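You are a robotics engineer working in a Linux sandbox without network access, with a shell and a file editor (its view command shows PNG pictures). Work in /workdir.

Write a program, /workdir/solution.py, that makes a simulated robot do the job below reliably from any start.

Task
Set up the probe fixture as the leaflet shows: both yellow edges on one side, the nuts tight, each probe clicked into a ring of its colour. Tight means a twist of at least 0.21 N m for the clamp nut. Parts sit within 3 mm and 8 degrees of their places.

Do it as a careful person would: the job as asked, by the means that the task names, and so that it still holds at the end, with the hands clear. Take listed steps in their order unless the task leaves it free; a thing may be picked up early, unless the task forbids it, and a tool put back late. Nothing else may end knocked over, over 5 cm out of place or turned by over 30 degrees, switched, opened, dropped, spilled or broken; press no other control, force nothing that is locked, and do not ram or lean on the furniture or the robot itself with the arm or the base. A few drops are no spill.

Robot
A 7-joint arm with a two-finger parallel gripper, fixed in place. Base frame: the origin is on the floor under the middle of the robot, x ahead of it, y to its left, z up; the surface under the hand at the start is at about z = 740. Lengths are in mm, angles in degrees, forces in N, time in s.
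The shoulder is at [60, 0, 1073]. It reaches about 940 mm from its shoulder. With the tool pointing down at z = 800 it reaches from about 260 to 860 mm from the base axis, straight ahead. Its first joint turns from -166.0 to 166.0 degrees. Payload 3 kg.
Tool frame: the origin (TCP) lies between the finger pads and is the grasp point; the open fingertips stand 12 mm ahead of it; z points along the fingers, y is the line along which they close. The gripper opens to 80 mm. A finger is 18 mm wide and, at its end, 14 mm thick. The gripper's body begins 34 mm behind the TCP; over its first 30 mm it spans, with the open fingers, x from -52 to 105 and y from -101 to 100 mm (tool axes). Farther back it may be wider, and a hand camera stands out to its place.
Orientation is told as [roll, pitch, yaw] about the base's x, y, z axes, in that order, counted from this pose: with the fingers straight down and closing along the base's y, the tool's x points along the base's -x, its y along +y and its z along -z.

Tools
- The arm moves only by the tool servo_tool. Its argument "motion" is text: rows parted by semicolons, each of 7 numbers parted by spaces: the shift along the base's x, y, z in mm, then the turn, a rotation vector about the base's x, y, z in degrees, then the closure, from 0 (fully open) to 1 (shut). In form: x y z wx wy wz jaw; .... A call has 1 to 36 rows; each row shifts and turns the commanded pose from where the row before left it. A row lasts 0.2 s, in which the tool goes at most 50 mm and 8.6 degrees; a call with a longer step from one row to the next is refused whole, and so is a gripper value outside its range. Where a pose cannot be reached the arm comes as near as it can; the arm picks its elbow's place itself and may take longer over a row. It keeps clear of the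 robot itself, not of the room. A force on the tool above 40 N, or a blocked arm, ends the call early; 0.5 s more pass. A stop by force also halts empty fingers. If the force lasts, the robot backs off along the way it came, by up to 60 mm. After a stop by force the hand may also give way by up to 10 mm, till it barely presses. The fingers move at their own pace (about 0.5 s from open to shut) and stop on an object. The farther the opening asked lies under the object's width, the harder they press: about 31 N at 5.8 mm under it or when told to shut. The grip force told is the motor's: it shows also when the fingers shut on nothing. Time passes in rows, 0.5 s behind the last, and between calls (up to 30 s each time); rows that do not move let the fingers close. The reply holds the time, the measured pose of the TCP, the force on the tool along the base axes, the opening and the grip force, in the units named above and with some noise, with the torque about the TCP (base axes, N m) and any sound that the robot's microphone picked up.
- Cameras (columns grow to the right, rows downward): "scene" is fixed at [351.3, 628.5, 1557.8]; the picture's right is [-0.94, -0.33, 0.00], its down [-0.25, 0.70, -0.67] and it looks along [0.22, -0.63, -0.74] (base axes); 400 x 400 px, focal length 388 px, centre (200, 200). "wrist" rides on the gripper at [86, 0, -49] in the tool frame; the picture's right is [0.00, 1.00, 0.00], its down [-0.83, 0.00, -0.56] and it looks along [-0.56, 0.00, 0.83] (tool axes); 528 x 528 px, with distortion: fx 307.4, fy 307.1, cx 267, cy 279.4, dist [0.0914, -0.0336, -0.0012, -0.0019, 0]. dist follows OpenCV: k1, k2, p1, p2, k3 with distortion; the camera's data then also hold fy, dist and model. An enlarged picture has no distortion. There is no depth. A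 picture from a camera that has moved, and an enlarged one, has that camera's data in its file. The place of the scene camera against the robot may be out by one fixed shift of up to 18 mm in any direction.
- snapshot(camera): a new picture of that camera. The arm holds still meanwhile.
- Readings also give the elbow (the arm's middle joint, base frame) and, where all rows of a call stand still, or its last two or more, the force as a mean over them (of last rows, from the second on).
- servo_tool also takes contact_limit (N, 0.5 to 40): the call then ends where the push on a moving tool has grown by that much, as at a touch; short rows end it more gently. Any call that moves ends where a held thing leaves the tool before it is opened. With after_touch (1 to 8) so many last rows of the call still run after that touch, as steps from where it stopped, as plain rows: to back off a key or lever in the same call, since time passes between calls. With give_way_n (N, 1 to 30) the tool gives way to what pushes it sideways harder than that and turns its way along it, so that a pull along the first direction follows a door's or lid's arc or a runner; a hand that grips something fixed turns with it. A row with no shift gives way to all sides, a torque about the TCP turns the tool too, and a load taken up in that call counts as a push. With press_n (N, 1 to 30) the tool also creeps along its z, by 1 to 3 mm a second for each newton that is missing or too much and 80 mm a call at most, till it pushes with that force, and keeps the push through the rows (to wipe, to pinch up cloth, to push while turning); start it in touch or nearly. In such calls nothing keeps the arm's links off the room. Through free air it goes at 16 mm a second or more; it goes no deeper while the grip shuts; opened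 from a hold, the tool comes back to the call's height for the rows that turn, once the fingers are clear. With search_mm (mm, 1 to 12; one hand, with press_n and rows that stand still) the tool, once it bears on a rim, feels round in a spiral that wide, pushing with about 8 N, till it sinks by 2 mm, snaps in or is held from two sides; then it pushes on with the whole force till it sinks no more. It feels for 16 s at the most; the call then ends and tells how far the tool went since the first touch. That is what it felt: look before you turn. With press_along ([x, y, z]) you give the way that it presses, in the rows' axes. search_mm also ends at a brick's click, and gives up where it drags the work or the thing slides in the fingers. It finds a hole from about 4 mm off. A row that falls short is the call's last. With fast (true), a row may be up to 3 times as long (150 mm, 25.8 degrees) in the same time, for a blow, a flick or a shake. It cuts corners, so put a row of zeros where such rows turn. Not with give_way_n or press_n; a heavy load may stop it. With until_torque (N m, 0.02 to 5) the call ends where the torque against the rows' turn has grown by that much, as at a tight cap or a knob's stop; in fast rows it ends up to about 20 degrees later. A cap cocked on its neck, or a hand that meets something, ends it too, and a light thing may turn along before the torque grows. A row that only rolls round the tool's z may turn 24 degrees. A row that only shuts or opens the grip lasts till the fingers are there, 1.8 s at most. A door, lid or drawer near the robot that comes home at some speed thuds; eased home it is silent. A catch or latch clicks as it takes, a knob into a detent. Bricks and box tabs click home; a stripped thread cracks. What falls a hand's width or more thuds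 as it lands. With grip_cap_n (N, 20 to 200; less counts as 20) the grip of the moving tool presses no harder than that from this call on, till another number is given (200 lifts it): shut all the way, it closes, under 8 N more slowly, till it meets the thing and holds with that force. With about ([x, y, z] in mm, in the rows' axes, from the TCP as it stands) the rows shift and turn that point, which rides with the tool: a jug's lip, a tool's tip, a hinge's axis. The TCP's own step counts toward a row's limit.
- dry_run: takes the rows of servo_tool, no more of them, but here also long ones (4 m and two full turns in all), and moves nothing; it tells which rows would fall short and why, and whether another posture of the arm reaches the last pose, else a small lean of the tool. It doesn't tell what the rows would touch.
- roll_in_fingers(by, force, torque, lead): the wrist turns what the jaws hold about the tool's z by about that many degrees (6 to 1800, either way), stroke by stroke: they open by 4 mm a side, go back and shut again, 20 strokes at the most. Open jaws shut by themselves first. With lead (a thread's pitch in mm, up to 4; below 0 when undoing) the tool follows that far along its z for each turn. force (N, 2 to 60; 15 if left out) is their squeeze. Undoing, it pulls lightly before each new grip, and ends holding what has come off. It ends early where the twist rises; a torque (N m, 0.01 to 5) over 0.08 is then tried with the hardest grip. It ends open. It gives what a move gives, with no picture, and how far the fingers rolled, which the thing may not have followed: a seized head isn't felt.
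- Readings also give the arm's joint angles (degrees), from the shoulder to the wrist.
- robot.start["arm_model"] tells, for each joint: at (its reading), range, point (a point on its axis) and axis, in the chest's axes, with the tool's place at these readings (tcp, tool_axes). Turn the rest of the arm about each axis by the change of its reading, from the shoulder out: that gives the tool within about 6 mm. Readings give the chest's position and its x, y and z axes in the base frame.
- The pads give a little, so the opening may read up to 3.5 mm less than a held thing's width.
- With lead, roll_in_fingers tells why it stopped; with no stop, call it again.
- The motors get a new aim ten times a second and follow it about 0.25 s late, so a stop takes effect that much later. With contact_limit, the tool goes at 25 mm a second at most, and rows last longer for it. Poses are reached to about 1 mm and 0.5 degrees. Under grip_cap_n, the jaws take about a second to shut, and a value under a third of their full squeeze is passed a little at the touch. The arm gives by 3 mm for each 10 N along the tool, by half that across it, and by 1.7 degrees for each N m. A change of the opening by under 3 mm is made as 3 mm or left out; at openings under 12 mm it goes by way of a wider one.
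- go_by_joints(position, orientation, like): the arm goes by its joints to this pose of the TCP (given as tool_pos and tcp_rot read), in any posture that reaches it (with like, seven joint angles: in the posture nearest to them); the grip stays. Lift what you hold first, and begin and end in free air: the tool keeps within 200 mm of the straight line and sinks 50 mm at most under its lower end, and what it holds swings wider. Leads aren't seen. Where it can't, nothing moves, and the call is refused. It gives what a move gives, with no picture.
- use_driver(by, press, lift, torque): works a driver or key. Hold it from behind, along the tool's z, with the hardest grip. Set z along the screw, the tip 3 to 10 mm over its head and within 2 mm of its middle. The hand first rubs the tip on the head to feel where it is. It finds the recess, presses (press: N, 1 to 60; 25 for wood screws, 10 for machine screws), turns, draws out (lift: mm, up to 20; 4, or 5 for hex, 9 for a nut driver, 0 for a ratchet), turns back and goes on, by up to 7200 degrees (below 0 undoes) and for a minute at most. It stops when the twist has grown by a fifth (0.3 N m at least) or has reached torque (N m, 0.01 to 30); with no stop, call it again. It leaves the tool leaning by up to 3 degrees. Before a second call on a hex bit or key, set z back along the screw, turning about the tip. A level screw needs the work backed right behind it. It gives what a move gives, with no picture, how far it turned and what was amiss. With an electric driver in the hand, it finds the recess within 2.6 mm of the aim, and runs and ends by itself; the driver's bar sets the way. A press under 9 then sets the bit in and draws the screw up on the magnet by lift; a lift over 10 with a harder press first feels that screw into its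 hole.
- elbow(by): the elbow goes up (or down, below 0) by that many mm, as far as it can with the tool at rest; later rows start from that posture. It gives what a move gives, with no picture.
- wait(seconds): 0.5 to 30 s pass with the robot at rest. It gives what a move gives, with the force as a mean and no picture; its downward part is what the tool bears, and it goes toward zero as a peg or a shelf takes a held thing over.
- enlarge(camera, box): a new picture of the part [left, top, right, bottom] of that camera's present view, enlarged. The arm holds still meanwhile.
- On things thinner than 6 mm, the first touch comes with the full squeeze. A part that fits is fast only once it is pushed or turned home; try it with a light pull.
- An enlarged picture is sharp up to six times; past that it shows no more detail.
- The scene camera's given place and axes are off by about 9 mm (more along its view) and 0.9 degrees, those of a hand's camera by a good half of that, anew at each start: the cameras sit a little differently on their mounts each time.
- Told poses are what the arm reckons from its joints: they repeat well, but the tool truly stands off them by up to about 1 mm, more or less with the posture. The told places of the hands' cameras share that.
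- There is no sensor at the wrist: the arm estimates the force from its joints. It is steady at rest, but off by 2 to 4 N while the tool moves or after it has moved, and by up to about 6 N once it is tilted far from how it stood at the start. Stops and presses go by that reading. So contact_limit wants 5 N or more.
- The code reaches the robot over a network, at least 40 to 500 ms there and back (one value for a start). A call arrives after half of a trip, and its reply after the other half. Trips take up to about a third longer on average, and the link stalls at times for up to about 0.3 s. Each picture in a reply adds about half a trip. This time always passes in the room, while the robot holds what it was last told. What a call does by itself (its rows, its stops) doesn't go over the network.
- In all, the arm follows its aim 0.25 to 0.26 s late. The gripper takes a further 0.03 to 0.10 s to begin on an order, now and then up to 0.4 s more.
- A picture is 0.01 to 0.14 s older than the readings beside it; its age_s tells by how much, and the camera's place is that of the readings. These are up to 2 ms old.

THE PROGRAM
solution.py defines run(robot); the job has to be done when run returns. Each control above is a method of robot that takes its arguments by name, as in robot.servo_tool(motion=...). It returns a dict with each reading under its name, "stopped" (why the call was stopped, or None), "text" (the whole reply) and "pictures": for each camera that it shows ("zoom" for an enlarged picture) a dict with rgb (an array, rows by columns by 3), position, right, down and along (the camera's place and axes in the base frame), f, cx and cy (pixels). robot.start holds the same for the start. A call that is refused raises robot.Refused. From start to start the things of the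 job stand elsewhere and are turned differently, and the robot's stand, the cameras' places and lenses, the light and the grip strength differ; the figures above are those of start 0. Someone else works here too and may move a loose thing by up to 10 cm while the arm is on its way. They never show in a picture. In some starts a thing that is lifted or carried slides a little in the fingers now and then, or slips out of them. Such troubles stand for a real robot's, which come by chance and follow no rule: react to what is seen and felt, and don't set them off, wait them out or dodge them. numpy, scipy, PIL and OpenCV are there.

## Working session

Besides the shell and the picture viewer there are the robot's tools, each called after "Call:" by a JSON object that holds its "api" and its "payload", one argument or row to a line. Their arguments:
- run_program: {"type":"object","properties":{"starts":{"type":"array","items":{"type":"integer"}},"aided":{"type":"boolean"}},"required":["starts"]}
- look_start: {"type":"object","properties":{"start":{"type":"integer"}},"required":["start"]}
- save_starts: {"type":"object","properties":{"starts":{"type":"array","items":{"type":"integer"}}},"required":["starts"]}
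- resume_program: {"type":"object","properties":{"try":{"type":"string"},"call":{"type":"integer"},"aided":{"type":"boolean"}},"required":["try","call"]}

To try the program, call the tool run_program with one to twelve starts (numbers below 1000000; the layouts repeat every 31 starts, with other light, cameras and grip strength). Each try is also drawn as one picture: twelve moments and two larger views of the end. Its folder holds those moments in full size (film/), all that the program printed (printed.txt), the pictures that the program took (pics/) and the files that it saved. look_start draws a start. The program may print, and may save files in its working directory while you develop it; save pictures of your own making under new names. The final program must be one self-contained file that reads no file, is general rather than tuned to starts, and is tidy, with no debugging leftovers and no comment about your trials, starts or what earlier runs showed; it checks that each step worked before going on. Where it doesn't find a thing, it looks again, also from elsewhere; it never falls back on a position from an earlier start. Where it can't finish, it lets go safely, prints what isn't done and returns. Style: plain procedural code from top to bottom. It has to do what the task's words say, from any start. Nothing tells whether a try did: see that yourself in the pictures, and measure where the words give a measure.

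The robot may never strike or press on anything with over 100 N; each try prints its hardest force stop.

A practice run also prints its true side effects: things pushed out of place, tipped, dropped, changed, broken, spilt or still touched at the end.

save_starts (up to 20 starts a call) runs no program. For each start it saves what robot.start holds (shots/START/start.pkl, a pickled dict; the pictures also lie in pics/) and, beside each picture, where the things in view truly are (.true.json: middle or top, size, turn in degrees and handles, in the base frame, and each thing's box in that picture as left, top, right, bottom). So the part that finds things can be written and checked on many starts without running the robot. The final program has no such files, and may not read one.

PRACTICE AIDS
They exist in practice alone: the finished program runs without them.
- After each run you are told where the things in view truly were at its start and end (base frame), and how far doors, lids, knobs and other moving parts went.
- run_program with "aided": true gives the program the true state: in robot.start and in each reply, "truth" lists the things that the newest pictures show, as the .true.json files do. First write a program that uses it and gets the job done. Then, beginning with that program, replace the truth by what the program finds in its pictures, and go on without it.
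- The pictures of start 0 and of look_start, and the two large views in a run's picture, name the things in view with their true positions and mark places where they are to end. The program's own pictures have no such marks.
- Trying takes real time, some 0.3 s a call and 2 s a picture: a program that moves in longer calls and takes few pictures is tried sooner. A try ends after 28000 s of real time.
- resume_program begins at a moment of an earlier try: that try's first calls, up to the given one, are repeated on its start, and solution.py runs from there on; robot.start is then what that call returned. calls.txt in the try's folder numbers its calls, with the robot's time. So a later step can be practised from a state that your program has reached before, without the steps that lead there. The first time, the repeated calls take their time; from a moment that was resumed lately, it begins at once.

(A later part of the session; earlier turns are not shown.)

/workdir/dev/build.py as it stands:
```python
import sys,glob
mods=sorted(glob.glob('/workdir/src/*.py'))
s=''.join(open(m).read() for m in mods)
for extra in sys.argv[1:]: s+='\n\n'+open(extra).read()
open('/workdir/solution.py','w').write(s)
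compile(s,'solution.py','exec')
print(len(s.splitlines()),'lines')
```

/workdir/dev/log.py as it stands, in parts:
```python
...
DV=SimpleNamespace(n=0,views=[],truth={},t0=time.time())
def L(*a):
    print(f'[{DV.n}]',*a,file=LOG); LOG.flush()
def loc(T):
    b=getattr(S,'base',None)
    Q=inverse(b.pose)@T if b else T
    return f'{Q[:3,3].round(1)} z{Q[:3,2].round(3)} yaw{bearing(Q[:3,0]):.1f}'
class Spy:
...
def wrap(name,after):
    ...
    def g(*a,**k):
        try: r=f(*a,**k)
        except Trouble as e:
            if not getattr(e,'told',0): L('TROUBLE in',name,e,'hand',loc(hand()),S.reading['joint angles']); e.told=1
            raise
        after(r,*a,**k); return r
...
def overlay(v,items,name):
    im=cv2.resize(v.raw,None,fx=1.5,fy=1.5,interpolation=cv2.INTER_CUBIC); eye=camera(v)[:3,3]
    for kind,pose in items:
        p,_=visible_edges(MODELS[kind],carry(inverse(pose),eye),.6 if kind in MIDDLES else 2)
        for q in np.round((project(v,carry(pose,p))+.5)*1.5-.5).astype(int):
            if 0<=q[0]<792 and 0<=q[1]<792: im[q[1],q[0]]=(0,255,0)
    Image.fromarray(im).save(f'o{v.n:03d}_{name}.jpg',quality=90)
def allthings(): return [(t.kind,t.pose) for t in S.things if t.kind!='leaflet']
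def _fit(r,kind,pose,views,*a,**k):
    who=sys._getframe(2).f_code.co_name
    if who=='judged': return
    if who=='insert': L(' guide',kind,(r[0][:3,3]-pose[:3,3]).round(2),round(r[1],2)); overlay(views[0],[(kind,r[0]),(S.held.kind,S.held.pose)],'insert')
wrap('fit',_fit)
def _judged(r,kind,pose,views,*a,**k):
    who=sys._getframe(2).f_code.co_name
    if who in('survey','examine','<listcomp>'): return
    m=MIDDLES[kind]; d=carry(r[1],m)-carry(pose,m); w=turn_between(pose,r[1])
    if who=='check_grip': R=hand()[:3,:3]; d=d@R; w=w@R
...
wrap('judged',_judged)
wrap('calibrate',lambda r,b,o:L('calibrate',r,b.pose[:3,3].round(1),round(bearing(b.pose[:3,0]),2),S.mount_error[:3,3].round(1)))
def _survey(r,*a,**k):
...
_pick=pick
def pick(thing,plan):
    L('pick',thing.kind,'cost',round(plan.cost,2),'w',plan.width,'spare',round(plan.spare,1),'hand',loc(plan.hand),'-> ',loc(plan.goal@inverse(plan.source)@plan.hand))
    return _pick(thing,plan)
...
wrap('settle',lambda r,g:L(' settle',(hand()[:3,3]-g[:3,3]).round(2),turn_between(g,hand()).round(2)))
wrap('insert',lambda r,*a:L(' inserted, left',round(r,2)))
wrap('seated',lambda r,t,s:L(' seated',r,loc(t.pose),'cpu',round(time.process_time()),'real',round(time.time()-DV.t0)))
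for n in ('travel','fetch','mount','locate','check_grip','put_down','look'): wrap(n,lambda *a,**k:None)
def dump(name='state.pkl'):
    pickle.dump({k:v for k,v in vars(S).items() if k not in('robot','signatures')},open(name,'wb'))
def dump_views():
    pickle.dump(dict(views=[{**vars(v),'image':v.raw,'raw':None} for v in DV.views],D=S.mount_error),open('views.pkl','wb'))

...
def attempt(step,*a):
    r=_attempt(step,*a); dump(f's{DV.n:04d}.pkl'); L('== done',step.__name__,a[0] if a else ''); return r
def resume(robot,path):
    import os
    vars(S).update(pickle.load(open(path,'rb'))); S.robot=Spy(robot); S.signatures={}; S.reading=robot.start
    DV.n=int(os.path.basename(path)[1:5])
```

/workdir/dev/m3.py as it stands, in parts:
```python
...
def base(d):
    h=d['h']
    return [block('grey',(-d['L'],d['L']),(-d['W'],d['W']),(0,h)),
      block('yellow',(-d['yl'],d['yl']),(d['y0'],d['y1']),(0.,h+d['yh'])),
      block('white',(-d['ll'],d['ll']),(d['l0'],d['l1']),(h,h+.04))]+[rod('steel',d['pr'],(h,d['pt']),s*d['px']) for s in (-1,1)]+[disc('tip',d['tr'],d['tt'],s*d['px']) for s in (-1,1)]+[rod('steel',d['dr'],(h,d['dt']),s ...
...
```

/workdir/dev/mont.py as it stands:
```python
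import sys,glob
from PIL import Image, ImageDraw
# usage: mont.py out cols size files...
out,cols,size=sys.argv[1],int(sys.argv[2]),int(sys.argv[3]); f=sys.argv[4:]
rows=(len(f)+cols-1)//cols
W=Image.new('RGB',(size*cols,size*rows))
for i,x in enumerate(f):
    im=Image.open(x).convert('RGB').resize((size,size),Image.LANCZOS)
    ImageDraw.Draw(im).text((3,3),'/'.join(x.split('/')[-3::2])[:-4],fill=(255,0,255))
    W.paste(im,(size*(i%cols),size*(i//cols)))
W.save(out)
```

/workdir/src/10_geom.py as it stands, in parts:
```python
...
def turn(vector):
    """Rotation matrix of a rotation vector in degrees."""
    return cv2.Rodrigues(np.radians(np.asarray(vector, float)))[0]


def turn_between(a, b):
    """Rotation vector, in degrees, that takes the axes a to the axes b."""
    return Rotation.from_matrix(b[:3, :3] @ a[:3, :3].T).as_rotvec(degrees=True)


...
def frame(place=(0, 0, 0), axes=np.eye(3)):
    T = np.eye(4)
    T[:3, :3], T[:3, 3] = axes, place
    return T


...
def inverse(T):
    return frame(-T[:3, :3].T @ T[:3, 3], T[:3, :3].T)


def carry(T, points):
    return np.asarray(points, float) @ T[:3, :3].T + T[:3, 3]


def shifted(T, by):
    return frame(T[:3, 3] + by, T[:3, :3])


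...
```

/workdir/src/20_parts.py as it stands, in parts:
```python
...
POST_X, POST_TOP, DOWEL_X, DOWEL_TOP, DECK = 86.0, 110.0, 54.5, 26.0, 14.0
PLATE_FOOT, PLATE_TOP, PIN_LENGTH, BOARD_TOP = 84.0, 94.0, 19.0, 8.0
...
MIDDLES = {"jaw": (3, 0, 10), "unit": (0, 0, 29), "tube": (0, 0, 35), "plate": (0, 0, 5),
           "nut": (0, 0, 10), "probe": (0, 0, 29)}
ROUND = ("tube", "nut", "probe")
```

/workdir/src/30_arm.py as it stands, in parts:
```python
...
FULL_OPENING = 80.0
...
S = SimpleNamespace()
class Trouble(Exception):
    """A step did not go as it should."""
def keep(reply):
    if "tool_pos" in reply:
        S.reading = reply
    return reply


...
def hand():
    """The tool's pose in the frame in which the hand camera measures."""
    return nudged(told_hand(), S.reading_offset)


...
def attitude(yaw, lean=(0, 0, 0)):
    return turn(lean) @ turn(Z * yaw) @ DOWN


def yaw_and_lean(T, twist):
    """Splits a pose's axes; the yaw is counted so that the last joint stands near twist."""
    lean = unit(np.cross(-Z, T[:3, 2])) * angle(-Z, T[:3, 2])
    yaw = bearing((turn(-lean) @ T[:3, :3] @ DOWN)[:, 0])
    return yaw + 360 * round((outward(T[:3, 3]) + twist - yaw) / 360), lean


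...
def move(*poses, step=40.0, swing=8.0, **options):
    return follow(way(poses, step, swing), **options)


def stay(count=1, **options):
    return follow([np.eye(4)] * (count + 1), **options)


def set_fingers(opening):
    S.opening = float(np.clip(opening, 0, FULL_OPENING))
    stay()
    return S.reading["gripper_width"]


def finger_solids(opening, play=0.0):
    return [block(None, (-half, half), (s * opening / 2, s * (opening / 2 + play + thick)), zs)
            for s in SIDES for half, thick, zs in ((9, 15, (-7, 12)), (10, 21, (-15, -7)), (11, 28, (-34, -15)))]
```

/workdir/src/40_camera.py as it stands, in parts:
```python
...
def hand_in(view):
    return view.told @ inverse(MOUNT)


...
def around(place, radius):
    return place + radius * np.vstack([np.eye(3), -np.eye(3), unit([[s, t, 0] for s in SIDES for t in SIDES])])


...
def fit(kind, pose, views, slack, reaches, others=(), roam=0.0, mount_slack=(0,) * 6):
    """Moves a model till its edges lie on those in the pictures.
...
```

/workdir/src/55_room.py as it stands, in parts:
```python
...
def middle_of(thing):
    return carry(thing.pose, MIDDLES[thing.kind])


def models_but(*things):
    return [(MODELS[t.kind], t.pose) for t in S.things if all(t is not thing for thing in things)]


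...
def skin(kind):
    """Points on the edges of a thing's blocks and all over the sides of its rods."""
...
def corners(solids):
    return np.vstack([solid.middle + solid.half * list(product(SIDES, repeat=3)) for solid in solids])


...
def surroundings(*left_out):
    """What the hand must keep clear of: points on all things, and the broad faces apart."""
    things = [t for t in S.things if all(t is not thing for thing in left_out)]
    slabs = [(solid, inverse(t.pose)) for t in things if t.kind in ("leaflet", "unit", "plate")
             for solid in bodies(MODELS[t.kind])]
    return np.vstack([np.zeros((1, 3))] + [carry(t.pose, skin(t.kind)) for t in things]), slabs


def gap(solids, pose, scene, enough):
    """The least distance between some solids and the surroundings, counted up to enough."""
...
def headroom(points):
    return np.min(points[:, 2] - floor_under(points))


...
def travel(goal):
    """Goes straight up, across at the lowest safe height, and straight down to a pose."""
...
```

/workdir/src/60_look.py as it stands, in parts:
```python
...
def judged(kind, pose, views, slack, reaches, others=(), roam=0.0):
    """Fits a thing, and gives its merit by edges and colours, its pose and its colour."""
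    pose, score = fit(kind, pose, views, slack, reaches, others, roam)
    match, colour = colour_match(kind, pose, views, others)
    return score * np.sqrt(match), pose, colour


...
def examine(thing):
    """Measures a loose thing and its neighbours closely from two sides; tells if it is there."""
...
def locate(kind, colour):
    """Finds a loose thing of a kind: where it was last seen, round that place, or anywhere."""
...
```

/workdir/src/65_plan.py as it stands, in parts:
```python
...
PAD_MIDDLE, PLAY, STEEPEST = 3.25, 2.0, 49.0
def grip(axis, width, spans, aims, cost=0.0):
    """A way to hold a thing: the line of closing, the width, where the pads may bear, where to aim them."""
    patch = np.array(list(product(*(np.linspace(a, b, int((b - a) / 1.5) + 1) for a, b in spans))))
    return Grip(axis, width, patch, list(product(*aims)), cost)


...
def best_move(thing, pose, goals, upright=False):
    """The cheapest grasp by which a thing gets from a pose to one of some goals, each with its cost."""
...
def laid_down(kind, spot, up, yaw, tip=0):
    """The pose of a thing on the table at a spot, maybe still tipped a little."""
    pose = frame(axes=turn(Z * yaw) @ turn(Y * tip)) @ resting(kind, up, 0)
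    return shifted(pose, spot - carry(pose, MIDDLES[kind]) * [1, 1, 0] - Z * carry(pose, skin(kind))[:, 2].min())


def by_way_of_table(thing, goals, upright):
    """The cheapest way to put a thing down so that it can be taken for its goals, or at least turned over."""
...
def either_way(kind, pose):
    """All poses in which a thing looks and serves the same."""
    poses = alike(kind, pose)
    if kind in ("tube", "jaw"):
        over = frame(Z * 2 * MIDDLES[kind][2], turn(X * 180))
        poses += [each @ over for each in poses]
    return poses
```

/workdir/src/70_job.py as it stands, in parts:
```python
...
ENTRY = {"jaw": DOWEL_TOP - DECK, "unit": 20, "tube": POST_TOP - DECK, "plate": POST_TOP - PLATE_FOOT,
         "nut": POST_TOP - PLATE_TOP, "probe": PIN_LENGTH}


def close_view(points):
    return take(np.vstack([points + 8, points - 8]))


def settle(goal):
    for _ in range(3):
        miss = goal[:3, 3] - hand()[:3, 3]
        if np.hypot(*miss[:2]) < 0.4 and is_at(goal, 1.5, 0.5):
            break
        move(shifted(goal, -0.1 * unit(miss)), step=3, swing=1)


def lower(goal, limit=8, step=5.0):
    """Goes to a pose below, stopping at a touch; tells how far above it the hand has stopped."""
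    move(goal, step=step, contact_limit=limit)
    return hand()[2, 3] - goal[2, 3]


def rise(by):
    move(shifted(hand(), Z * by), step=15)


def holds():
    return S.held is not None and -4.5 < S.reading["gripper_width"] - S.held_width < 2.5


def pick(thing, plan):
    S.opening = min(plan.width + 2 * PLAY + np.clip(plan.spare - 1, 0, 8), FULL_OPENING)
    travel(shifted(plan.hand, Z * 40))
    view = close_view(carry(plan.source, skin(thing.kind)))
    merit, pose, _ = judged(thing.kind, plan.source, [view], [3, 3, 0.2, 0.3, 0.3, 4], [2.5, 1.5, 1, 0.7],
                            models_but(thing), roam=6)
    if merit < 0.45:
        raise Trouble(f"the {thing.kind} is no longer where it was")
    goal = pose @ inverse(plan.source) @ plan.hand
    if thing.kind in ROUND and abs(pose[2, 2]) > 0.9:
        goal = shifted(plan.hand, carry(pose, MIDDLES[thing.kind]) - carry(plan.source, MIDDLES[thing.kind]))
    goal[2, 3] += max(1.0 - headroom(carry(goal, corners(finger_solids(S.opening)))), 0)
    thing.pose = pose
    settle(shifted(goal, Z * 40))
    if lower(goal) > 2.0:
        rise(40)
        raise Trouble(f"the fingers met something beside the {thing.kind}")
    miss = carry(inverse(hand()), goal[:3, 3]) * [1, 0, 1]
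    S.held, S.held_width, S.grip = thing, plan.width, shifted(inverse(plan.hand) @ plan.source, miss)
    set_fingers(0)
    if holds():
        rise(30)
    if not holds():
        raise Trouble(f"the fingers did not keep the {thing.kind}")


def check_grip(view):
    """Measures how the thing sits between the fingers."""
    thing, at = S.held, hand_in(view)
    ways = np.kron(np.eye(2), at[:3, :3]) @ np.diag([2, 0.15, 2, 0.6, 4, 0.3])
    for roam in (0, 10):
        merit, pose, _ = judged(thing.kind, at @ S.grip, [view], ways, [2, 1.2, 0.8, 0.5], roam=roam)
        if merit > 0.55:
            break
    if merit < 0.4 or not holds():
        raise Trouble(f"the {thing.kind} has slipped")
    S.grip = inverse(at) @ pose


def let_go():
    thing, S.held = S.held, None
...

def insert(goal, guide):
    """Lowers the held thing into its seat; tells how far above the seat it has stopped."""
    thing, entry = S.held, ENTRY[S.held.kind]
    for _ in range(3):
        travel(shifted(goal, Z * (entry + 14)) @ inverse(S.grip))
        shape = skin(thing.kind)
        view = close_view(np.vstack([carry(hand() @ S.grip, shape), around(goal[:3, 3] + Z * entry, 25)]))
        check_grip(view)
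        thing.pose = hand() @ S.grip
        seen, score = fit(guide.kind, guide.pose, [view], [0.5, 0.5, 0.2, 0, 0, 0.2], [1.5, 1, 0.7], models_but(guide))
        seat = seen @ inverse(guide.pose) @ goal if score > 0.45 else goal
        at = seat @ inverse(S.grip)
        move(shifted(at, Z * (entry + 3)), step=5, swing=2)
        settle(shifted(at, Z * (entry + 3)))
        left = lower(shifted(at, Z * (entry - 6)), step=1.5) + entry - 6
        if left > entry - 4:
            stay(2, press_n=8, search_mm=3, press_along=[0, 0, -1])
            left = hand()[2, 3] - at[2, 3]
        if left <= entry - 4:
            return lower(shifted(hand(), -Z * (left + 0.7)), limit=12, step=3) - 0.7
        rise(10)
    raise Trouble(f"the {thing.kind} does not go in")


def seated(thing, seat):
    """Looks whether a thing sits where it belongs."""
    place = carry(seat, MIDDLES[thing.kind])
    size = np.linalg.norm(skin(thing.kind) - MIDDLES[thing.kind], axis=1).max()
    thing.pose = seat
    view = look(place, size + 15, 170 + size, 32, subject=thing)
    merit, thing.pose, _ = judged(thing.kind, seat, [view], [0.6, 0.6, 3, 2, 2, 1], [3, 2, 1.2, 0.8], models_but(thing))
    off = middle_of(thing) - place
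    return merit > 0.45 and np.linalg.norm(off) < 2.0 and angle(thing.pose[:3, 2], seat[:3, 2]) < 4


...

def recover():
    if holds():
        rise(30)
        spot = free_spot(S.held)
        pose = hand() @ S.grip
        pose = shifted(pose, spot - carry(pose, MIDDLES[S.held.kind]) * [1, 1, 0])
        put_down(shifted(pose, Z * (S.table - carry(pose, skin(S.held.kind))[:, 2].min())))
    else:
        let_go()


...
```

```bash
cd /workdir && python - <<'EOF'
s=open('src/70_job.py').read()
old=s[s.index('def pick('):s.index('def seated(')]
new='''def pick(thing, plan):
    S.opening = min(plan.width + 2 * PLAY + np.clip(plan.spare - 1, 0, 8), FULL_OPENING)
    travel(shifted(plan.hand, Z * 40))
    view = close_view(carry(plan.source, skin(thing.kind)))
    pose, score = fit(thing.kind, plan.source, [view], [3, 3, 0.2, 0.3, 0.3, 4], [2.5, 1.5, 1, 0.7],
                      models_but(thing), roam=6)
    if score < 0.55:
        raise Trouble(f"the {thing.kind} is no longer where it was")
    goal = pose @ inverse(plan.source) @ plan.hand
    if thing.kind in ROUND and abs(pose[2, 2]) > 0.9:
        goal = shifted(plan.hand, carry(pose, MIDDLES[thing.kind]) - carry(plan.source, MIDDLES[thing.kind]))
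    goal[2, 3] += max(1.0 - headroom(carry(goal, corners(finger_solids(S.opening)))), 0)
    thing.pose = pose
    settle(shifted(goal, Z * 40))
    if lower(goal) > 2.0:
        rise(40)
        raise Trouble(f"the fingers met something beside the {thing.kind}")
    miss = carry(inverse(hand()), goal[:3, 3]) * [1, 0, 1]
    S.held, S.held_width, S.grip = thing, plan.width, shifted(inverse(plan.hand) @ plan.source, miss)
    set_fingers(0)
    if holds():
        rise(30)
    if not holds():
        raise Trouble(f"the fingers did not keep the {thing.kind}")


def measure_grip(view):
    """Measures how the thing sits between the fingers; tells if that has worked."""
    kind, at = S.held.kind, hand_in(view)
    ways = np.kron(np.eye(2), at[:3, :3]) @ np.diag([2, 0.15, 2, 0.6, 4, 0.3])
    best = (None, 0.0)
    for swing, roam in [(0, 0)] + [(swing, 10) for swing in (0, 8, -8, 18, -18, 30, -30)]:
        guess = at @ frame(axes=turn(Y * swing)) @ S.grip
        best = max(best, fit(kind, guess, [view], ways, [2, 1.2, 0.8, 0.5], roam=roam), key=lambda item: item[1])
        if best[1] > 0.7:
            break
    if best[1] > 0.5:
        S.grip = inverse(at) @ best[0]
    return best[1] > 0.5 and holds()


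def let_go():
    thing, S.held = S.held, None
    if thing:
        thing.pose = hand() @ S.grip
        width = max(S.reading["gripper_width"], S.held_width)
        spare = gap(finger_solids(width, PLAY), hand(), surroundings(thing), 9)
        set_fingers(width + 2 * PLAY + np.clip(spare - 1, 0, 6))
    rise(35)


def put_down(goal):
    travel(shifted(goal, Z * 20) @ inverse(S.grip))
    measure_grip(close_view(carry(hand() @ S.grip, skin(S.held.kind))))
    at = goal @ inverse(S.grip)
    at[2, 3] += max(0.5 - headroom(carry(at, corners(finger_solids(S.held_width)))), 0)
    lower(at, step=3)
    let_go()


def fetch(kind, colour, goals):
    """Gets a thing into the hand in a grasp that suits one of the goals, and gives that goal."""
    thing, upright = locate(kind, colour), kind == "nut"
    for turns in range(4):
        plan = best_move(thing, thing.pose, goals, upright)
        detour = by_way_of_table(thing, goals, upright) if plan.cost > (6 if turns else 3.2) else plan
        if np.isinf(min(plan.cost, detour.cost)):
            raise Trouble(f"the hand cannot get at the {kind}")
        if plan.cost <= detour.cost:
            pick(thing, plan)
            return plan.goal
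        pick(thing, detour)
        put_down(detour.goal)
        thing.pose = laid_down(kind, middle_of(thing) * [1, 1, 0] + Z * S.table, Z, 0) if upright else thing.pose
        if not examine(thing):
            break
    raise Trouble(f"the {kind} does not lie as it was put down")


def line_up(goal, guide, entry):
    """Brings the held thing just over what guides it to its goal; gives the hand's pose for the goal."""
    thing = S.held
    travel(shifted(goal, Z * (entry + 14)) @ inverse(S.grip))
    view = close_view(np.vstack([carry(hand() @ S.grip, skin(thing.kind)), around(goal[:3, 3] + Z * entry, 25)]))
    if not measure_grip(view):
        raise Trouble(f"the {thing.kind} has slipped")
    thing.pose = hand() @ S.grip
    seen, score = fit(guide.kind, guide.pose, [view], [0.5, 0.5, 0.2, 0, 0, 0.2], [1.5, 1, 0.7], models_but(guide))
    at = (seen @ inverse(guide.pose) @ goal if score > 0.45 else goal) @ inverse(S.grip)
    move(shifted(at, Z * (entry + 3)), step=5, swing=2)
    settle(shifted(at, Z * (entry + 3)))
    return at


def insert(goal, guide, entry):
    """Lowers the held thing to its goal, feeling its way where it catches."""
    for _ in range(3):
        at = line_up(goal, guide, entry)
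        if lower(shifted(at, Z * (entry - 6)), step=1.5) < 1.5:
            lower(shifted(at, -Z * 0.7), step=3.5)
        for _ in range(3):
            left = hand()[2, 3] - at[2, 3]
            if left < 2.0 and holds():
                return
            stay(2, press_n=8, search_mm=3, press_along=[0, 0, -1])
            if hand()[2, 3] - at[2, 3] > left - 1:
                break
        if not holds():
            break
        move(shifted(hand(), Z * (at[2, 3] + entry + 10 - hand()[2, 3])), step=8)
    raise Trouble(f"the {S.held.kind} does not go in")


'''
s=s.replace(old,new)
s=s.replace('''    merit, thing.pose, _ = judged(thing.kind, seat, [view], [0.6, 0.6, 3, 2, 2, 1], [3, 2, 1.2, 0.8], models_but(thing))
    off = middle_of(thing) - place
    return merit > 0.45 and np.linalg.norm(off) < 2.0 and''','''    thing.pose, score = fit(thing.kind, seat, [view], [0.6, 0.6, 3, 2, 2, 1], [3, 2, 1.2, 0.8], models_but(thing))
    off = middle_of(thing) - place
    return score > 0.5 and np.linalg.norm(off) < 2.3 and''')
s=s.replace("insert(goal, guide)\n    let_go()","insert(goal, guide, ENTRY[kind])\n    let_go()")
open('src/70_job.py','w').write(s)

s=open('dev/log.py').read()
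old=s[s.index('def _fit('):s.index("wrap('calibrate'")]
new='''def _fit(r,kind,pose,views,*a,**k):
    who=sys._getframe(2).f_code.co_name
    if who in('judged','calibrate','find_base','find_board','<listcomp>'): return
    if who=='line_up': L(' guide',kind,(r[0][:3,3]-pose[:3,3]).round(2),round(r[1],2)); overlay(views[0],[(kind,r[0]),(S.held.kind,S.held.pose)],'insert'); return
    m=MIDDLES.get(kind,(0,0,0)); d=carry(r[0],m)-carry(pose,m); w=turn_between(pose,r[0])
    if who=='measure_grip': R=hand()[:3,:3]; d=d@R; w=w@R
    L(' fit',who,kind,round(r[1],2),'d',d.round(2),'w',w.round(1)); overlay(views[0],[(kind,r[0])],who)
wrap('fit',_fit)
'''
s=s.replace(old,new).replace("wrap('insert',lambda r,*a:L(' inserted, left',round(r,2)))","wrap('insert',lambda r,g,*a:L(' inserted, left',round((hand()@S.grip)[2,3]-g[2,3],2)))").replace("'check_grip',","'line_up',")
s=s.replace("S.reading=robot.start","S.reading=robot.start; S.opening=globals().get('OPENING',S.opening)")
open('dev/log.py','w').write(s)
EOF
cat > dev/main2.py <<'EOF'
def run(robot):
  try:
    resume(robot,'/workdir/runs/014_start6/s0203.pkl'); B=S.base.pose
    def rep(t): L(t,loc(hand()),S.reading['contact_force'],S.reading['ft_torque'],S.reading['t'],S.reading['joint angles'])
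    seat=B@frame((-POST_X,0,PLATE_TOP))
    goal=fetch('nut',None,[(0,p) for p in either_way('nut',seat)]); nut=S.held
    at=line_up(goal,S.base,16); rep('lined'); L('at',loc(at))
    L('left',lower(at,limit=6,step=1)); rep('lowered'); dump(f's{DV.n:04d}.pkl')
    overlay(close_view(carry(hand()@S.grip,skin('nut'))),[('nut',hand()@S.grip)],'nut')
    for i in range(4):
        r=keep(S.robot.roll_in_fingers(by=720,force=15,torque=0.3,lead=1.25)); rep('rolled'); L(r['text'])
        overlay(close_view(carry(hand()@S.grip,skin('nut'))),[('nut',hand()@S.grip)],'nut')
        if r['stopped']: break
  except Exception: L(traceback.format_exc())
EOF
python dev/build.py dev/log.py dev/main2.py
```

```text
1554 lines
```

Call:
{"api": "resume_program", "payload": {
  "try": "014_start6",
  "call": 203
}}

```text
start 6: the program ran to its end; ended at 474 s after 30 calls; force stops 0; side effects: none; picture: runs/016_start6/film.png
truly, at the start (base frame, mm): nest jaw middle [568.0, 290.0, 758.0], turned -60.0 degrees; spacer tube middle [665.0, 320.0, 783.0], turned 90.0 degrees; nest jaw middle [511.0, 200.0, 756.0], turned 176.0 degrees; spacer tube middle [672.0, 234.0, 783.0], turned 126.0 degrees; master unit middle [670.0, 130.0, 777.0], turned -104.0 degrees; probe plate middle [755.0, 235.0, 765.0], turned -90.0 degrees; clamp nut middle [800.0, -243.0, 748.0], turned 92.0 degrees; clamp nut middle [689.0, -325.0, 756.0], turned 64.0 degrees; brown probe middle [565.0, -406.0, 754.0], turned 102.0 degrees; black probe middle [621.0, -316.0, 754.0], turned 17.0 degrees; grey probe middle [602.0, -425.0, 754.0], turned 127.0 degrees; brown probe middle [617.0, -353.0, 754.0], turned 119.0 degrees; black probe middle [695.0, -461.0, 754.0], turned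 48.0 degrees; grey probe middle [676.0, -419.0, 754.0], turned 5.0 degrees; red probe middle [609.0, -475.0, 754.0], turned 55.0 degrees; blue probe middle [555.0, -477.0, 754.0], turned 78.0 degrees
truly, at the end (base frame, mm): nest jaw middle [619.0, -27.0, 764.0], turned 90.0 degrees; spacer tube middle [620.0, -161.0, 789.0], turned 142.0 degrees; nest jaw middle [620.0, -122.0, 764.0], turned -90.0 degrees; spacer tube middle [620.0, 11.0, 789.0], turned -158.0 degrees; master unit middle [619.0, -75.0, 783.0], turned -90.0 degrees; probe plate middle [620.0, -74.0, 829.0], turned -90.0 degrees; clamp nut middle [800.0, -243.0, 748.0], turned 92.0 degrees; clamp nut middle [619.0, 12.0, 842.0], turned 164.0 degrees; brown probe middle [565.0, -406.0, 754.0], turned 102.0 degrees; black probe middle [621.0, -316.0, 754.0], turned 17.0 degrees; grey probe middle [602.0, -425.0, 754.0], turned 127.0 degrees; brown probe middle [617.0, -353.0, 754.0], turned 119.0 degrees; black probe middle [695.0, -461.0, 754.0], turned 48.0 degrees; grey probe middle [676.0, -419.0, 754.0], turned 5.0 degrees; red probe middle [609.0, -475.0, 754.0], turned 55.0 degrees; blue probe middle [555.0, -477.0, 754.0], turned 78.0 degrees
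```

```bash
cd /workdir && ls runs | tail -1; grep -v "^tool_pos\|^tcp_rot\|^chest\|^elbow\|^joint\|^contact_f\|^ft_\|^gripper_w\|^finger_f" runs/016*/log.txt | cut -c1-520; ls runs/016*
```

```text
016_start6
[209] examine nut None True 0.93 [250.5  67.7   7.9] z[-0.   -0.01  1.  ] yaw88.8
[209] pick nut cost 0.62 w 28 spare 9 hand [250.5  67.5  25.2] z[ 0.    0.01 -1.  ] yaw-75.2 ->  [-86.    0.  111.2] z[-0.  0. -1.] yaw44.8
[212]  fit pick nut 0.98 d [-0.36  0.14 -0.01] w [-0.  0. -0.]
[213]  settle [ 0.13  0.12 -0.04] [ 0.    0.08 -0.16]
[214]    servo_tool {'contact_limit': 8} z 765.3 F [-2.0, -1.3, 0.9] w 39.8 
[216]  picked w 27.2 F [-1.2, -1.6, 0.4] 26.1
[219]  fit measure_grip nut 0.96 d [-0.35 -0.03  0.63] w [-0.   0.3  0. ]
[219]  guide base [-0.09 -0.02  0.01] 0.58
[223]  settle [0.16 0.48 0.12] [ 0.11 -0.42  0.12]
[223] lined [-86.6  -0.1 130.7] z[-0.01  0.01 -1.  ] yaw45.0 [0.3, -2.4, -0.2] [0.06, 0.07, 0.0] 318.2 [4.0, 19.4, -2.8, 125.4, 2.2, 34.9, -135.4]
[223] at [-86.1  -0.3 111.5] z[-0. -0. -1.] yaw44.8
[224]    servo_tool {'contact_limit': 6} z 859.0 F [-0.6, -2.4, 0.4] w 27.2 stopped in row 13: the force on the tool changed by as much as was asked; the commanded pose now lies on the row's line, as far along as the tool got
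[224] left 7.023776815550377
[224] lowered [-86.1  -0.2 118.6] z[-0. -0. -1.] yaw44.6 [-0.6, -2.4, 0.4] [0.29, 0.03, 0.11] 321.5 [6.2, 21.0, -4.9, 125.1, 3.5, 34.2, -136.0]
[226]    roll_in_fingers {'by': 720, 'force': 15, 'torque': 0.3, 'lead': 1.25} z 856.4 F [-0.2, -1.4, 1.2] w 42.2 mean force: [-0.28, -1.38, 1.15] | fingers rolled: 720.0 | strokes: 5
[226] rolled [-86.   -0.4 116. ] z[-0.01 -0.   -1.  ] yaw-135.9 [-0.2, -1.4, 1.2] [0.22, 0.06, 0.1] 361.1 [20.0, 22.5, -18.6, 124.8, 13.2, 34.5, 37.7]
[226] t: 361.1
mean force: [-0.28, -1.38, 1.15]
fingers rolled: 720.0
strokes: 5
[228]    roll_in_fingers {'by': 720, 'force': 15, 'torque': 0.3, 'lead': 1.25} z 853.7 F [-0.9, -2.6, -0.6] w 42.5 mean force: [-0.89, -2.49, -0.57] | fingers rolled: 720.0 | strokes: 6
[228] rolled [-86.6  -0.7 113.3] z[-0.02 -0.01 -1.  ] yaw-136.3 [-0.9, -2.6, -0.6] [0.19, -0.1, -0.02] 410.4 [17.0, 22.5, -15.6, 124.8, 12.1, 34.3, 38.7]
[228] t: 410.4
mean force: [-0.89, -2.49, -0.57]
fingers rolled: 720.0
strokes: 6
[230]    roll_in_fingers {'by': 720, 'force': 15, 'torque': 0.3, 'lead': 1.25} z 851.6 F [-0.2, -2.4, 0.3] w 40.5 mean force: [-0.19, -2.38, 0.29] | fingers rolled: 720.0 | strokes: 6
[230] rolled [-86.4  -0.6 111.3] z[-0.03 -0.   -1.  ] yaw-136.4 [-0.2, -2.4, 0.3] [0.23, -0.03, -0.01] 460.3 [16.2, 22.6, -14.8, 124.9, 13.1, 33.9, 37.8]
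[230] t: 460.3
mean force: [-0.19, -2.38, 0.29]
fingers rolled: 720.0
strokes: 6
[232]    roll_in_fingers {'by': 720, 'force': 15, 'torque': 0.3, 'lead': 1.25} z 851.5 F [0.2, -0.9, 0.8] w 39.8 mean force: [0.29, -1.01, 0.89] | fingers rolled: 46.0 | strokes: 2 | stopped: the twist at the wrist rose to the torque asked for
[232] rolled [-86.2  -0.8 111. ] z[-0.02 -0.01 -1.  ] yaw-131.7 [0.2, -0.9, 0.8] [0.01, 0.01, 0.03] 474.1 [14.9, 22.6, -13.6, 124.7, 11.3, 34.1, 34.5]
[232] t: 474.1
mean force: [0.29, -1.01, 0.89]
fingers rolled: 46.0
strokes: 2
stopped: the twist at the wrist rose to the torque asked for
calls.txt
film
film.png
log.txt
o206_examine.jpg
o209_examine.jpg
o212_pick.jpg
o219_insert.jpg
o219_measure_grip.jpg
o225_nut.jpg
o227_nut.jpg
o229_nut.jpg
o231_nut.jpg
o233_nut.jpg
pics
printed.txt
s0224.pkl
solution.py
```

```bash
cd /workdir && tail -4 runs/016_start6/calls.txt | cut -c1-200; cat > dev/main2.py <<'EOF'
def run(robot):
  try:
    resume(robot,'/workdir/runs/016_start6/s0224.pkl'); B=S.base.pose; S.opening=40
    def rep(t): L(t,loc(hand()),S.reading['contact_force'],S.reading['ft_torque'],S.reading['gripper_width'],S.reading['finger_force'])
    S.reading=keep(robot.wait(seconds=0.5)); rep('start')
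    keep(robot.servo_tool(motion='0 0 0 0 0 0 1',grip_cap_n=200)); S.opening=0; rep('shut')
    for i in range(14):
        r=keep(S.robot.servo_tool(motion='0 0 0 0 0 -1.5 1')); rep('turn')
    for i in range(3):
        r=keep(S.robot.servo_tool(motion='0 0 0 0 0 0.5 1')); rep('back')
    set_fingers(40); rep('open')
    L(list(r))
  except Exception: L(traceback.format_exc())
EOF
python dev/build.py dev/log.py dev/main2.py
```

```text
230 460.3 s roll_in_fingers
231 460.4 s enlarge
232 474.1 s roll_in_fingers
233 474.2 s enlarge
1553 lines
```

Call:
{"api": "resume_program", "payload": {
  "try": "016_start6",
  "call": 233
}}

```text
start 6: the program ran to its end; ended at 491 s after 20 calls; force stops 0; side effects: none; picture: runs/017_start6/film.png
truly, at the start (base frame, mm): nest jaw middle [568.0, 290.0, 758.0], turned -60.0 degrees; spacer tube middle [665.0, 320.0, 783.0], turned 90.0 degrees; nest jaw middle [511.0, 200.0, 756.0], turned 176.0 degrees; spacer tube middle [672.0, 234.0, 783.0], turned 126.0 degrees; master unit middle [670.0, 130.0, 777.0], turned -104.0 degrees; probe plate middle [755.0, 235.0, 765.0], turned -90.0 degrees; clamp nut middle [800.0, -243.0, 748.0], turned 92.0 degrees; clamp nut middle [689.0, -325.0, 756.0], turned 64.0 degrees; brown probe middle [565.0, -406.0, 754.0], turned 102.0 degrees; black probe middle [621.0, -316.0, 754.0], turned 17.0 degrees; grey probe middle [602.0, -425.0, 754.0], turned 127.0 degrees; brown probe middle [617.0, -353.0, 754.0], turned 119.0 degrees; black probe middle [695.0, -461.0, 754.0], turned 48.0 degrees; grey probe middle [676.0, -419.0, 754.0], turned 5.0 degrees; red probe middle [609.0, -475.0, 754.0], turned 55.0 degrees; blue probe middle [555.0, -477.0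, 754.0], turned 78.0 degrees
truly, at the end (base frame, mm): nest jaw middle [619.0, -27.0, 764.0], turned 90.0 degrees; spacer tube middle [620.0, -161.0, 789.0], turned 142.0 degrees; nest jaw middle [620.0, -122.0, 764.0], turned -90.0 degrees; spacer tube middle [620.0, 11.0, 789.0], turned -158.0 degrees; master unit middle [619.0, -75.0, 783.0], turned -90.0 degrees; probe plate middle [620.0, -74.0, 829.0], turned -90.0 degrees; clamp nut middle [800.0, -243.0, 748.0], turned 92.0 degrees; clamp nut middle [619.0, 12.0, 842.0], turned 160.0 degrees; brown probe middle [565.0, -406.0, 754.0], turned 102.0 degrees; black probe middle [621.0, -316.0, 754.0], turned 17.0 degrees; grey probe middle [602.0, -425.0, 754.0], turned 127.0 degrees; brown probe middle [617.0, -353.0, 754.0], turned 119.0 degrees; black probe middle [695.0, -461.0, 754.0], turned 48.0 degrees; grey probe middle [676.0, -419.0, 754.0], turned 5.0 degrees; red probe middle [609.0, -475.0, 754.0], turned 55.0 degrees; blue probe middle [555.0, -477.0, 754.0], turned 78.0 degrees
```

```bash
cd /workdir && cut -c1-320 runs/017*/log.txt
```

```text
[224] start [-86.1  -0.6 111. ] z[-0.02 -0.01 -1.  ] yaw-131.6 [0.2, -0.9, 0.8] [0.02, 0.02, 0.04] 39.8 0.0
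[224] shut [-86.1  -0.7 111. ] z[-0.02 -0.01 -1.  ] yaw-131.4 [0.7, -1.1, 0.9] [-0.01, 0.09, 0.13] 25.8 25.3
[225] turn [-86.1  -0.6 111. ] z[-0.02 -0.01 -1.  ] yaw-132.2 [0.3, -0.7, 0.7] [0.14, -0.14, 0.23] 25.8 26.8
[226] turn [-86.1  -0.6 111. ] z[-0.02 -0.01 -1.  ] yaw-133.7 [-1.0, -1.1, 0.8] [0.07, -0.11, 0.46] 25.8 26.4
[227] turn [-86.1  -0.7 111. ] z[-0.02 -0.01 -1.  ] yaw-135.2 [-0.5, -0.9, 0.8] [-0.11, -0.03, 0.43] 25.8 26.4
[228] turn [-86.2  -0.7 111. ] z[-0.02 -0.01 -1.  ] yaw-136.7 [0.5, -2.8, 0.8] [0.25, -0.03, 0.39] 26.2 26.0
[229] turn [-86.2  -0.8 111. ] z[-0.02 -0.01 -1.  ] yaw-138.3 [0.1, -2.3, 1.4] [0.14, 0.09, 0.32] 26.5 26.1
[230] turn [-86.2  -0.8 111. ] z[-0.02 -0.01 -1.  ] yaw-139.8 [-0.2, -2.6, 1.1] [0.17, -0.09, 0.28] 26.5 26.0
[231] turn [-86.2  -0.8 111. ] z[-0.02 -0.   -1.  ] yaw-141.5 [1.1, -2.2, 0.8] [0.12, 0.01, 0.14] 26.9 25.9
[232] turn [-86.2  -0.8 111. ] z[-0.02 -0.   -1.  ] yaw-142.8 [0.3, -2.1, 0.3] [0.14, -0.08, 0.27] 26.9 26.1
[233] turn [-86.2  -0.8 111. ] z[-0.02 -0.   -1.  ] yaw-144.5 [1.8, -1.6, 0.5] [0.13, -0.07, 0.42] 26.9 25.6
[234] turn [-86.2  -0.8 111. ] z[-0.02 -0.   -1.  ] yaw-145.9 [-0.1, -2.1, 1.0] [0.21, -0.08, 0.26] 27.2 26.1
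[235] turn [-86.3  -0.9 111. ] z[-0.02 -0.   -1.  ] yaw-147.5 [-0.3, -2.9, 1.2] [0.38, -0.2, 0.12] 27.2 26.1
[236] turn [-86.4  -1.  111. ] z[-0.03 -0.   -1.  ] yaw-149.0 [1.0, -1.3, 1.1] [0.08, 0.02, 0.23] 27.2 26.4
[237] turn [-86.4  -1.  111. ] z[-0.03  0.   -1.  ] yaw-150.4 [0.6, -2.0, 0.8] [0.12, 0.13, 0.15] 27.2 26.0
[238] turn [-86.4  -1.  111. ] z[-0.02  0.   -1.  ] yaw-152.0 [0.3, -1.5, 0.5] [0.23, 0.0, 0.31] 27.2 26.0
[239] back [-86.4  -1.  111. ] z[-0.02  0.   -1.  ] yaw-152.1 [1.7, -1.4, 0.5] [0.21, 0.13, 0.17] 27.2 26.1
[240] back [-86.4  -1.  111. ] z[-0.02 -0.   -1.  ] yaw-151.8 [1.5, -2.0, 0.5] [0.27, 0.01, -0.02] 27.2 25.8
[241] back [-86.4  -1.  111. ] z[-0.02 -0.   -1.  ] yaw-151.4 [-0.5, -1.8, 1.0] [0.26, -0.09, -0.04] 27.2 26.2
[242] open [-86.5  -1.1 111. ] z[-0.02  0.01 -1.  ] yaw-150.8 [0.6, -1.5, 0.2] [0.1, 0.12, 0.05] 40.5 0.0
[242] ['stopped', 'text', 't', 'tool_pos', 'tcp_rot', 'contact_force', 'ft_torque', 'gripper_width', 'finger_force', 'joint angles', 'elbow', "joints allow a turn about the tool's z of", 'chest position', 'chest axes', 'pictures']
```

```bash
cd /workdir && python - <<'EOF'
s=open('src/70_job.py').read()
s=s.replace("lower(shifted(at, -Z * 0.7), step=3.5)","lower(shifted(at, -Z * 2), step=3.5)")
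s=s.replace("if lower(shifted(at, Z * (entry - 6)), step=1.5) < 1.5:","if lower(shifted(at, Z * max(entry - 6, 0)), step=1.5) < 1.5:")
s=s.replace('''def recover():''','''def run_down(nut, seat):
    """Turns the nut between the fingers down its post till the twist rises; tells if it has."""
    for _ in range(6):
        reply = keep(S.robot.roll_in_fingers(by=900, force=15, torque=TWIST, lead=PITCH))
        S.opening = reply["gripper_width"]
        height = max((hand() @ S.grip)[2, 3], seat[2, 3])
        centred = frame((*seat[:2, 3], height + S.grip[2, 3]), attitude(yaw_and_lean(hand(), 0)[0]))
        move(centred, step=3, swing=1)
        if reply["stopped"]:
            return "twist" in reply["stopped"]
    return False


def screw_on(seat):
    goal = fetch("nut", None, [(0, pose) for pose in either_way("nut", seat)])
    nut = S.held
    insert(shifted(goal, Z * THREAD), S.base, ENTRY["nut"] - THREAD)
    tight = run_down(nut, seat)
    let_go()
    if not (seated(nut, goal) and tight):
        raise Trouble("the nut is not tight on the plate")
    nut.loose = False


def recover():''')
s=s.replace('''def close_view(''','''THREAD, PITCH, TWIST = 7.0, 1.25, 0.35


def close_view(''',1).replace('"probe": PIN_LENGTH}\n\n\nTHREAD','"probe": PIN_LENGTH}\nTHREAD')
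open('src/70_job.py','w').write(s)
EOF
cat > dev/main2.py <<'EOF'
def run(robot):
  try:
    resume(robot,'/workdir/runs/016_start6/s0224.pkl'); B=S.base.pose; S.opening=40; DV.n=233
    def rep(t): L(t,loc(hand()),S.reading['contact_force'],S.reading['ft_torque'],S.reading['gripper_width'],S.reading['finger_force'])
    keep(S.robot.wait(seconds=0.5)); nut=S.held; let_go(); nut.loose=False; seated(nut,B@frame((-POST_X,0,PLATE_TOP)))
    attempt(screw_on,B@frame((POST_X,0,PLATE_TOP)))
    S.plate=[t for t in S.things if t.kind=='plate' and not t.loose][0]
    seat=S.plate.pose@frame((-33,18,10-PIN_LENGTH))
    goal=fetch('probe','grey',[(up/12,shifted(p,Z*up)) for p in either_way('probe',seat) for up in (0,4,8)])
    at=line_up(goal,S.plate,PIN_LENGTH-(goal[2,3]-seat[2,3])); rep('lined'); L('at',loc(at),'goal',loc(goal)); dump(f's{DV.n:04d}.pkl')
    L('left',lower(at,limit=6,step=1)); rep('lowered'); dump(f's{DV.n:04d}.pkl')
    overlay(close_view(carry(hand()@S.grip,skin('probe'))),[('probe',hand()@S.grip)],'probe')
  except Exception: L(traceback.format_exc())
  dump_views()
EOF
python dev/build.py dev/log.py dev/main2.py
```

```text
1579 lines
```

Call:
{"api": "resume_program", "payload": {
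  "try": "016_start6",
  "call": 233
}}

```text
start 6: the program ran to its end; ended at 563 s after 57 calls; force stops 1, the hardest at 40 N; side effects: none; picture: runs/018_start6/film.png
truly, at the start (base frame, mm): nest jaw middle [568.0, 290.0, 758.0], turned -60.0 degrees; spacer tube middle [665.0, 320.0, 783.0], turned 90.0 degrees; nest jaw middle [511.0, 200.0, 756.0], turned 176.0 degrees; spacer tube middle [672.0, 234.0, 783.0], turned 126.0 degrees; master unit middle [670.0, 130.0, 777.0], turned -104.0 degrees; probe plate middle [755.0, 235.0, 765.0], turned -90.0 degrees; clamp nut middle [800.0, -243.0, 748.0], turned 92.0 degrees; clamp nut middle [689.0, -325.0, 756.0], turned 64.0 degrees; brown probe middle [565.0, -406.0, 754.0], turned 102.0 degrees; black probe middle [621.0, -316.0, 754.0], turned 17.0 degrees; grey probe middle [602.0, -425.0, 754.0], turned 127.0 degrees; brown probe middle [617.0, -353.0, 754.0], turned 119.0 degrees; black probe middle [695.0, -461.0, 754.0], turned 48.0 degrees; grey probe middle [676.0, -419.0, 754.0], turned 5.0 degrees; red probe middle [609.0, -475.0, 754.0], turned 55.0 degrees; blue probe middle [555.0, -477.0, 754.0], turned 78.0 degrees
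truly, at the end (base frame, mm): nest jaw middle [619.0, -27.0, 764.0], turned 90.0 degrees; spacer tube middle [620.0, -161.0, 789.0], turned 142.0 degrees; nest jaw middle [620.0, -122.0, 764.0], turned -90.0 degrees; spacer tube middle [620.0, 11.0, 789.0], turned -158.0 degrees; master unit middle [619.0, -75.0, 783.0], turned -90.0 degrees; probe plate middle [620.0, -74.0, 829.0], turned -90.0 degrees; clamp nut middle [800.0, -243.0, 748.0], turned 92.0 degrees; clamp nut middle [619.0, 12.0, 842.0], turned 164.0 degrees; brown probe middle [565.0, -406.0, 754.0], turned 102.0 degrees; black probe middle [621.0, -316.0, 754.0], turned 17.0 degrees; grey probe middle [602.0, -425.0, 754.0], turned 127.0 degrees; brown probe middle [617.0, -353.0, 754.0], turned 119.0 degrees; black probe middle [695.0, -461.0, 754.0], turned 48.0 degrees; grey probe middle [676.0, -419.0, 754.0], turned 5.0 degrees; red probe middle [609.0, -475.0, 754.0], turned 55.0 degrees; blue probe middle [555.0, -477.0, 754.0], turned 78.0 degrees
```

```bash
cd /workdir && cut -c1-320 runs/018*/log.txt; ls runs/018*
```

```text
[234]    wait {'seconds': 0.5} z 851.5 F [0.2, -0.9, 0.8] w 39.8 mean force: [0.21, -0.9, 0.84]
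[239]  fit seated nut 0.99 d [-0.24  0.25 -1.16] w [-0.3 -0.1 -0. ]
[239]  seated True [-86.2  -0.2  92.8] z[-0. -0.  1.] yaw-0.0 cpu 1 real 5
[245] examine nut None True 0.9 [169.  179.2   0.3] z[-0.  0.  1.] yaw91.3
[245] pick nut cost 1.27 w 28 spare 3.9 hand [169.  179.2  17.6] z[ 0. -0. -1.] yaw-165.2 ->  [ 86.   -0.  111.2] z[-0. -0. -1.] yaw44.8
[247]    servo_tool {} z 801.7 F [-0.2, -1.2, -0.8] w 35.0 stops so far: 1, the hardest at 40 N | stopped in row 28: the force on the tool passed its limit at 40 N (the readings are from after the stop); the commanded pose is now the measured one
[247] TROUBLE in travel the arm did not get to its pose hand [169.5 180.4  61.2] z[ 0. -0. -1.] yaw-165.3 [-8.7, 66.0, -17.0, 55.8, 17.7, 60.4, 50.2]
[254] examine nut None True 0.91 [169.  179.2  -0.3] z[-0.    0.01  1.  ] yaw91.3
[254] pick nut cost 1.31 w 28 spare 3.5 hand [168.9 179.3  16.9] z[ 0.   -0.01 -1.  ] yaw-165.2 ->  [ 86.   -0.  111.2] z[ 0. -0. -1.] yaw-135.2
[258]  fit pick nut 0.99 d [-0.26  0.15  0.02] w [ 0. -0. -0.]
[259]  settle [-0.28 -0.04 -0.21] [ 0.13 -0.05 -0.09]
[260]    servo_tool {'contact_limit': 8} z 782.3 F [-1.8, -0.9, 1.4] w 35.0 stops so far: 1, the hardest at 40 N | stopped in row 5: the force on the tool changed by as much as was asked; the commanded pose now lies on the row's line, as far along as the tool got
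[261] TROUBLE in pick the fingers met something beside the nut hand [168.6 178.4  80.7] z[ 0.01 -0.   -1.  ] yaw-165.2 [-9.4, 62.8, -15.0, 58.1, 14.6, 60.7, 51.4]
[268] examine nut None True 0.9 [169.1 179.3  -0.6] z[-0.  0.  1.] yaw14.7
[268] pick nut cost 1.31 w 28 spare 3.3 hand [169.  179.3  16.6] z[ 0. -0. -1.] yaw-165.2 ->  [ 86.   -0.  111.2] z[-0. -0. -1.] yaw44.8
[272]  fit pick nut 0.98 d [-0.09 -0.34  0.06] w [-0. -0.  0.]
[274]  settle [-0.09 -0.23 -0.01] [ 0.1  -0.03  0.09]
[275]    servo_tool {'contact_limit': 8} z 781.9 F [-4.3, -1.1, 3.6] w 35.0 stops so far: 1, the hardest at 40 N | stopped in row 5: the force on the tool changed by as much as was asked; the commanded pose now lies on the row's line, as far along as the tool got
[276] TROUBLE in pick the fingers met something beside the nut hand [170.1 178.4  80.6] z[ 0.   -0.01 -1.  ] yaw-165.3 [-10.6, 63.1, -13.3, 57.3, 13.2, 61.2, 51.9]
[283] examine nut None True 0.9 [169.  179.6  -0.2] z[-0.  0.  1.] yaw14.8
[283] pick nut cost 1.34 w 28 spare 3.2 hand [169.  179.7  17. ] z[ 0. -0. -1.] yaw14.8 ->  [ 86.   -0.  111.2] z[ 0. -0. -1.] yaw-135.2
[286]  fit pick nut 0.94 d [-0.58 -0.24  0.02] w [ 0. -0. -0.]
[287]  settle [ 0.28 -0.21 -0.27] [ 0.19 -0.1   0.1 ]
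[288]    servo_tool {'contact_limit': 8} z 783.5 F [0.3, -1.0, 1.2] w 35.0 stops so far: 1, the hardest at 40 N | stopped in row 5: the force on the tool changed by as much as was asked; the commanded pose now lies on the row's line, as far along as the tool got
[289] TROUBLE in pick the fingers met something beside the nut hand [169.3 179.   82.4] z[ 0.01 -0.   -1.  ] yaw14.9 [-26.6, 63.1, 15.0, 57.3, -15.9, 61.4, -116.9]
[290] Traceback (most recent call last):
  File "solution.py", line 1571, in run
    attempt(screw_on,B@frame((POST_X,0,PLATE_TOP)))
    ~~~~~~~^^^^^^^^^^^^^^^^^^^^^^^^^^^^^^^^^^^^^^^^
  File "solution.py", line 1559, in attempt
    r=_attempt(step,*a); dump(f's{DV.n:04d}.pkl'); L('== done',step.__name__,a[0] if a else ''); return r
  File "solution.py", line 1460, in attempt
    return step(*arguments)
  File "solution.py", line 1436, in screw_on
    goal = fetch("nut", None, [(0, pose) for pose in either_way("nut", seat)])
  File "solution.py", line 1510, in g
    try: r=f(*a,**k)
           ~^^^^^^^^
  File "solution.py", line 1356, in fetch
    pick(thing, plan)
    ~~~~^^^^^^^^^^^^^
  File "solution.py", line 1510, in g
    try: r=f(*a,**k)
           ~^^^^^^^^
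  File "solution.py", line 1546, in pick
    return _pick(thing,plan)
  File "solution.py", line 1303, in pick
    raise Trouble(f"the fingers met something beside the {thing.kind}")
<run_path>.Trouble: the fingers met something beside the nut

calls.txt
film
film.png
log.txt
o239_seated.jpg
o242_examine.jpg
o245_examine.jpg
o251_examine.jpg
o254_examine.jpg
o258_pick.jpg
o265_examine.jpg
o268_examine.jpg
o272_pick.jpg
o280_examine.jpg
o283_examine.jpg
o286_pick.jpg
pics
printed.txt
solution.py
views.pkl
```

```bash
cd /workdir && ls runs/018_start6/film; python dev/mont.py m.png 3 520 runs/018_start6/film/0[2-9]* runs/018_start6/o245_examine.jpg; grep -n "leaflet" dev/*.py | head
```

```text
00_474s.png
01_474s.png
02_504s.png
03_504s.png
04_504s.png
05_504s.png
06_537s.png
07_537s.png
08_537s.png
09_537s.png
10_563s.png
11_563s.png
dev/log.py:47:def allthings(): return [(t.kind,t.pose) for t in S.things if t.kind!='leaflet']
dev/t7.py:5:    S.base=add_thing('base',B,loose=False); add_thing("leaflet", B @ frame((0, 213, 0), turn(X * 63)), loose=False)
```

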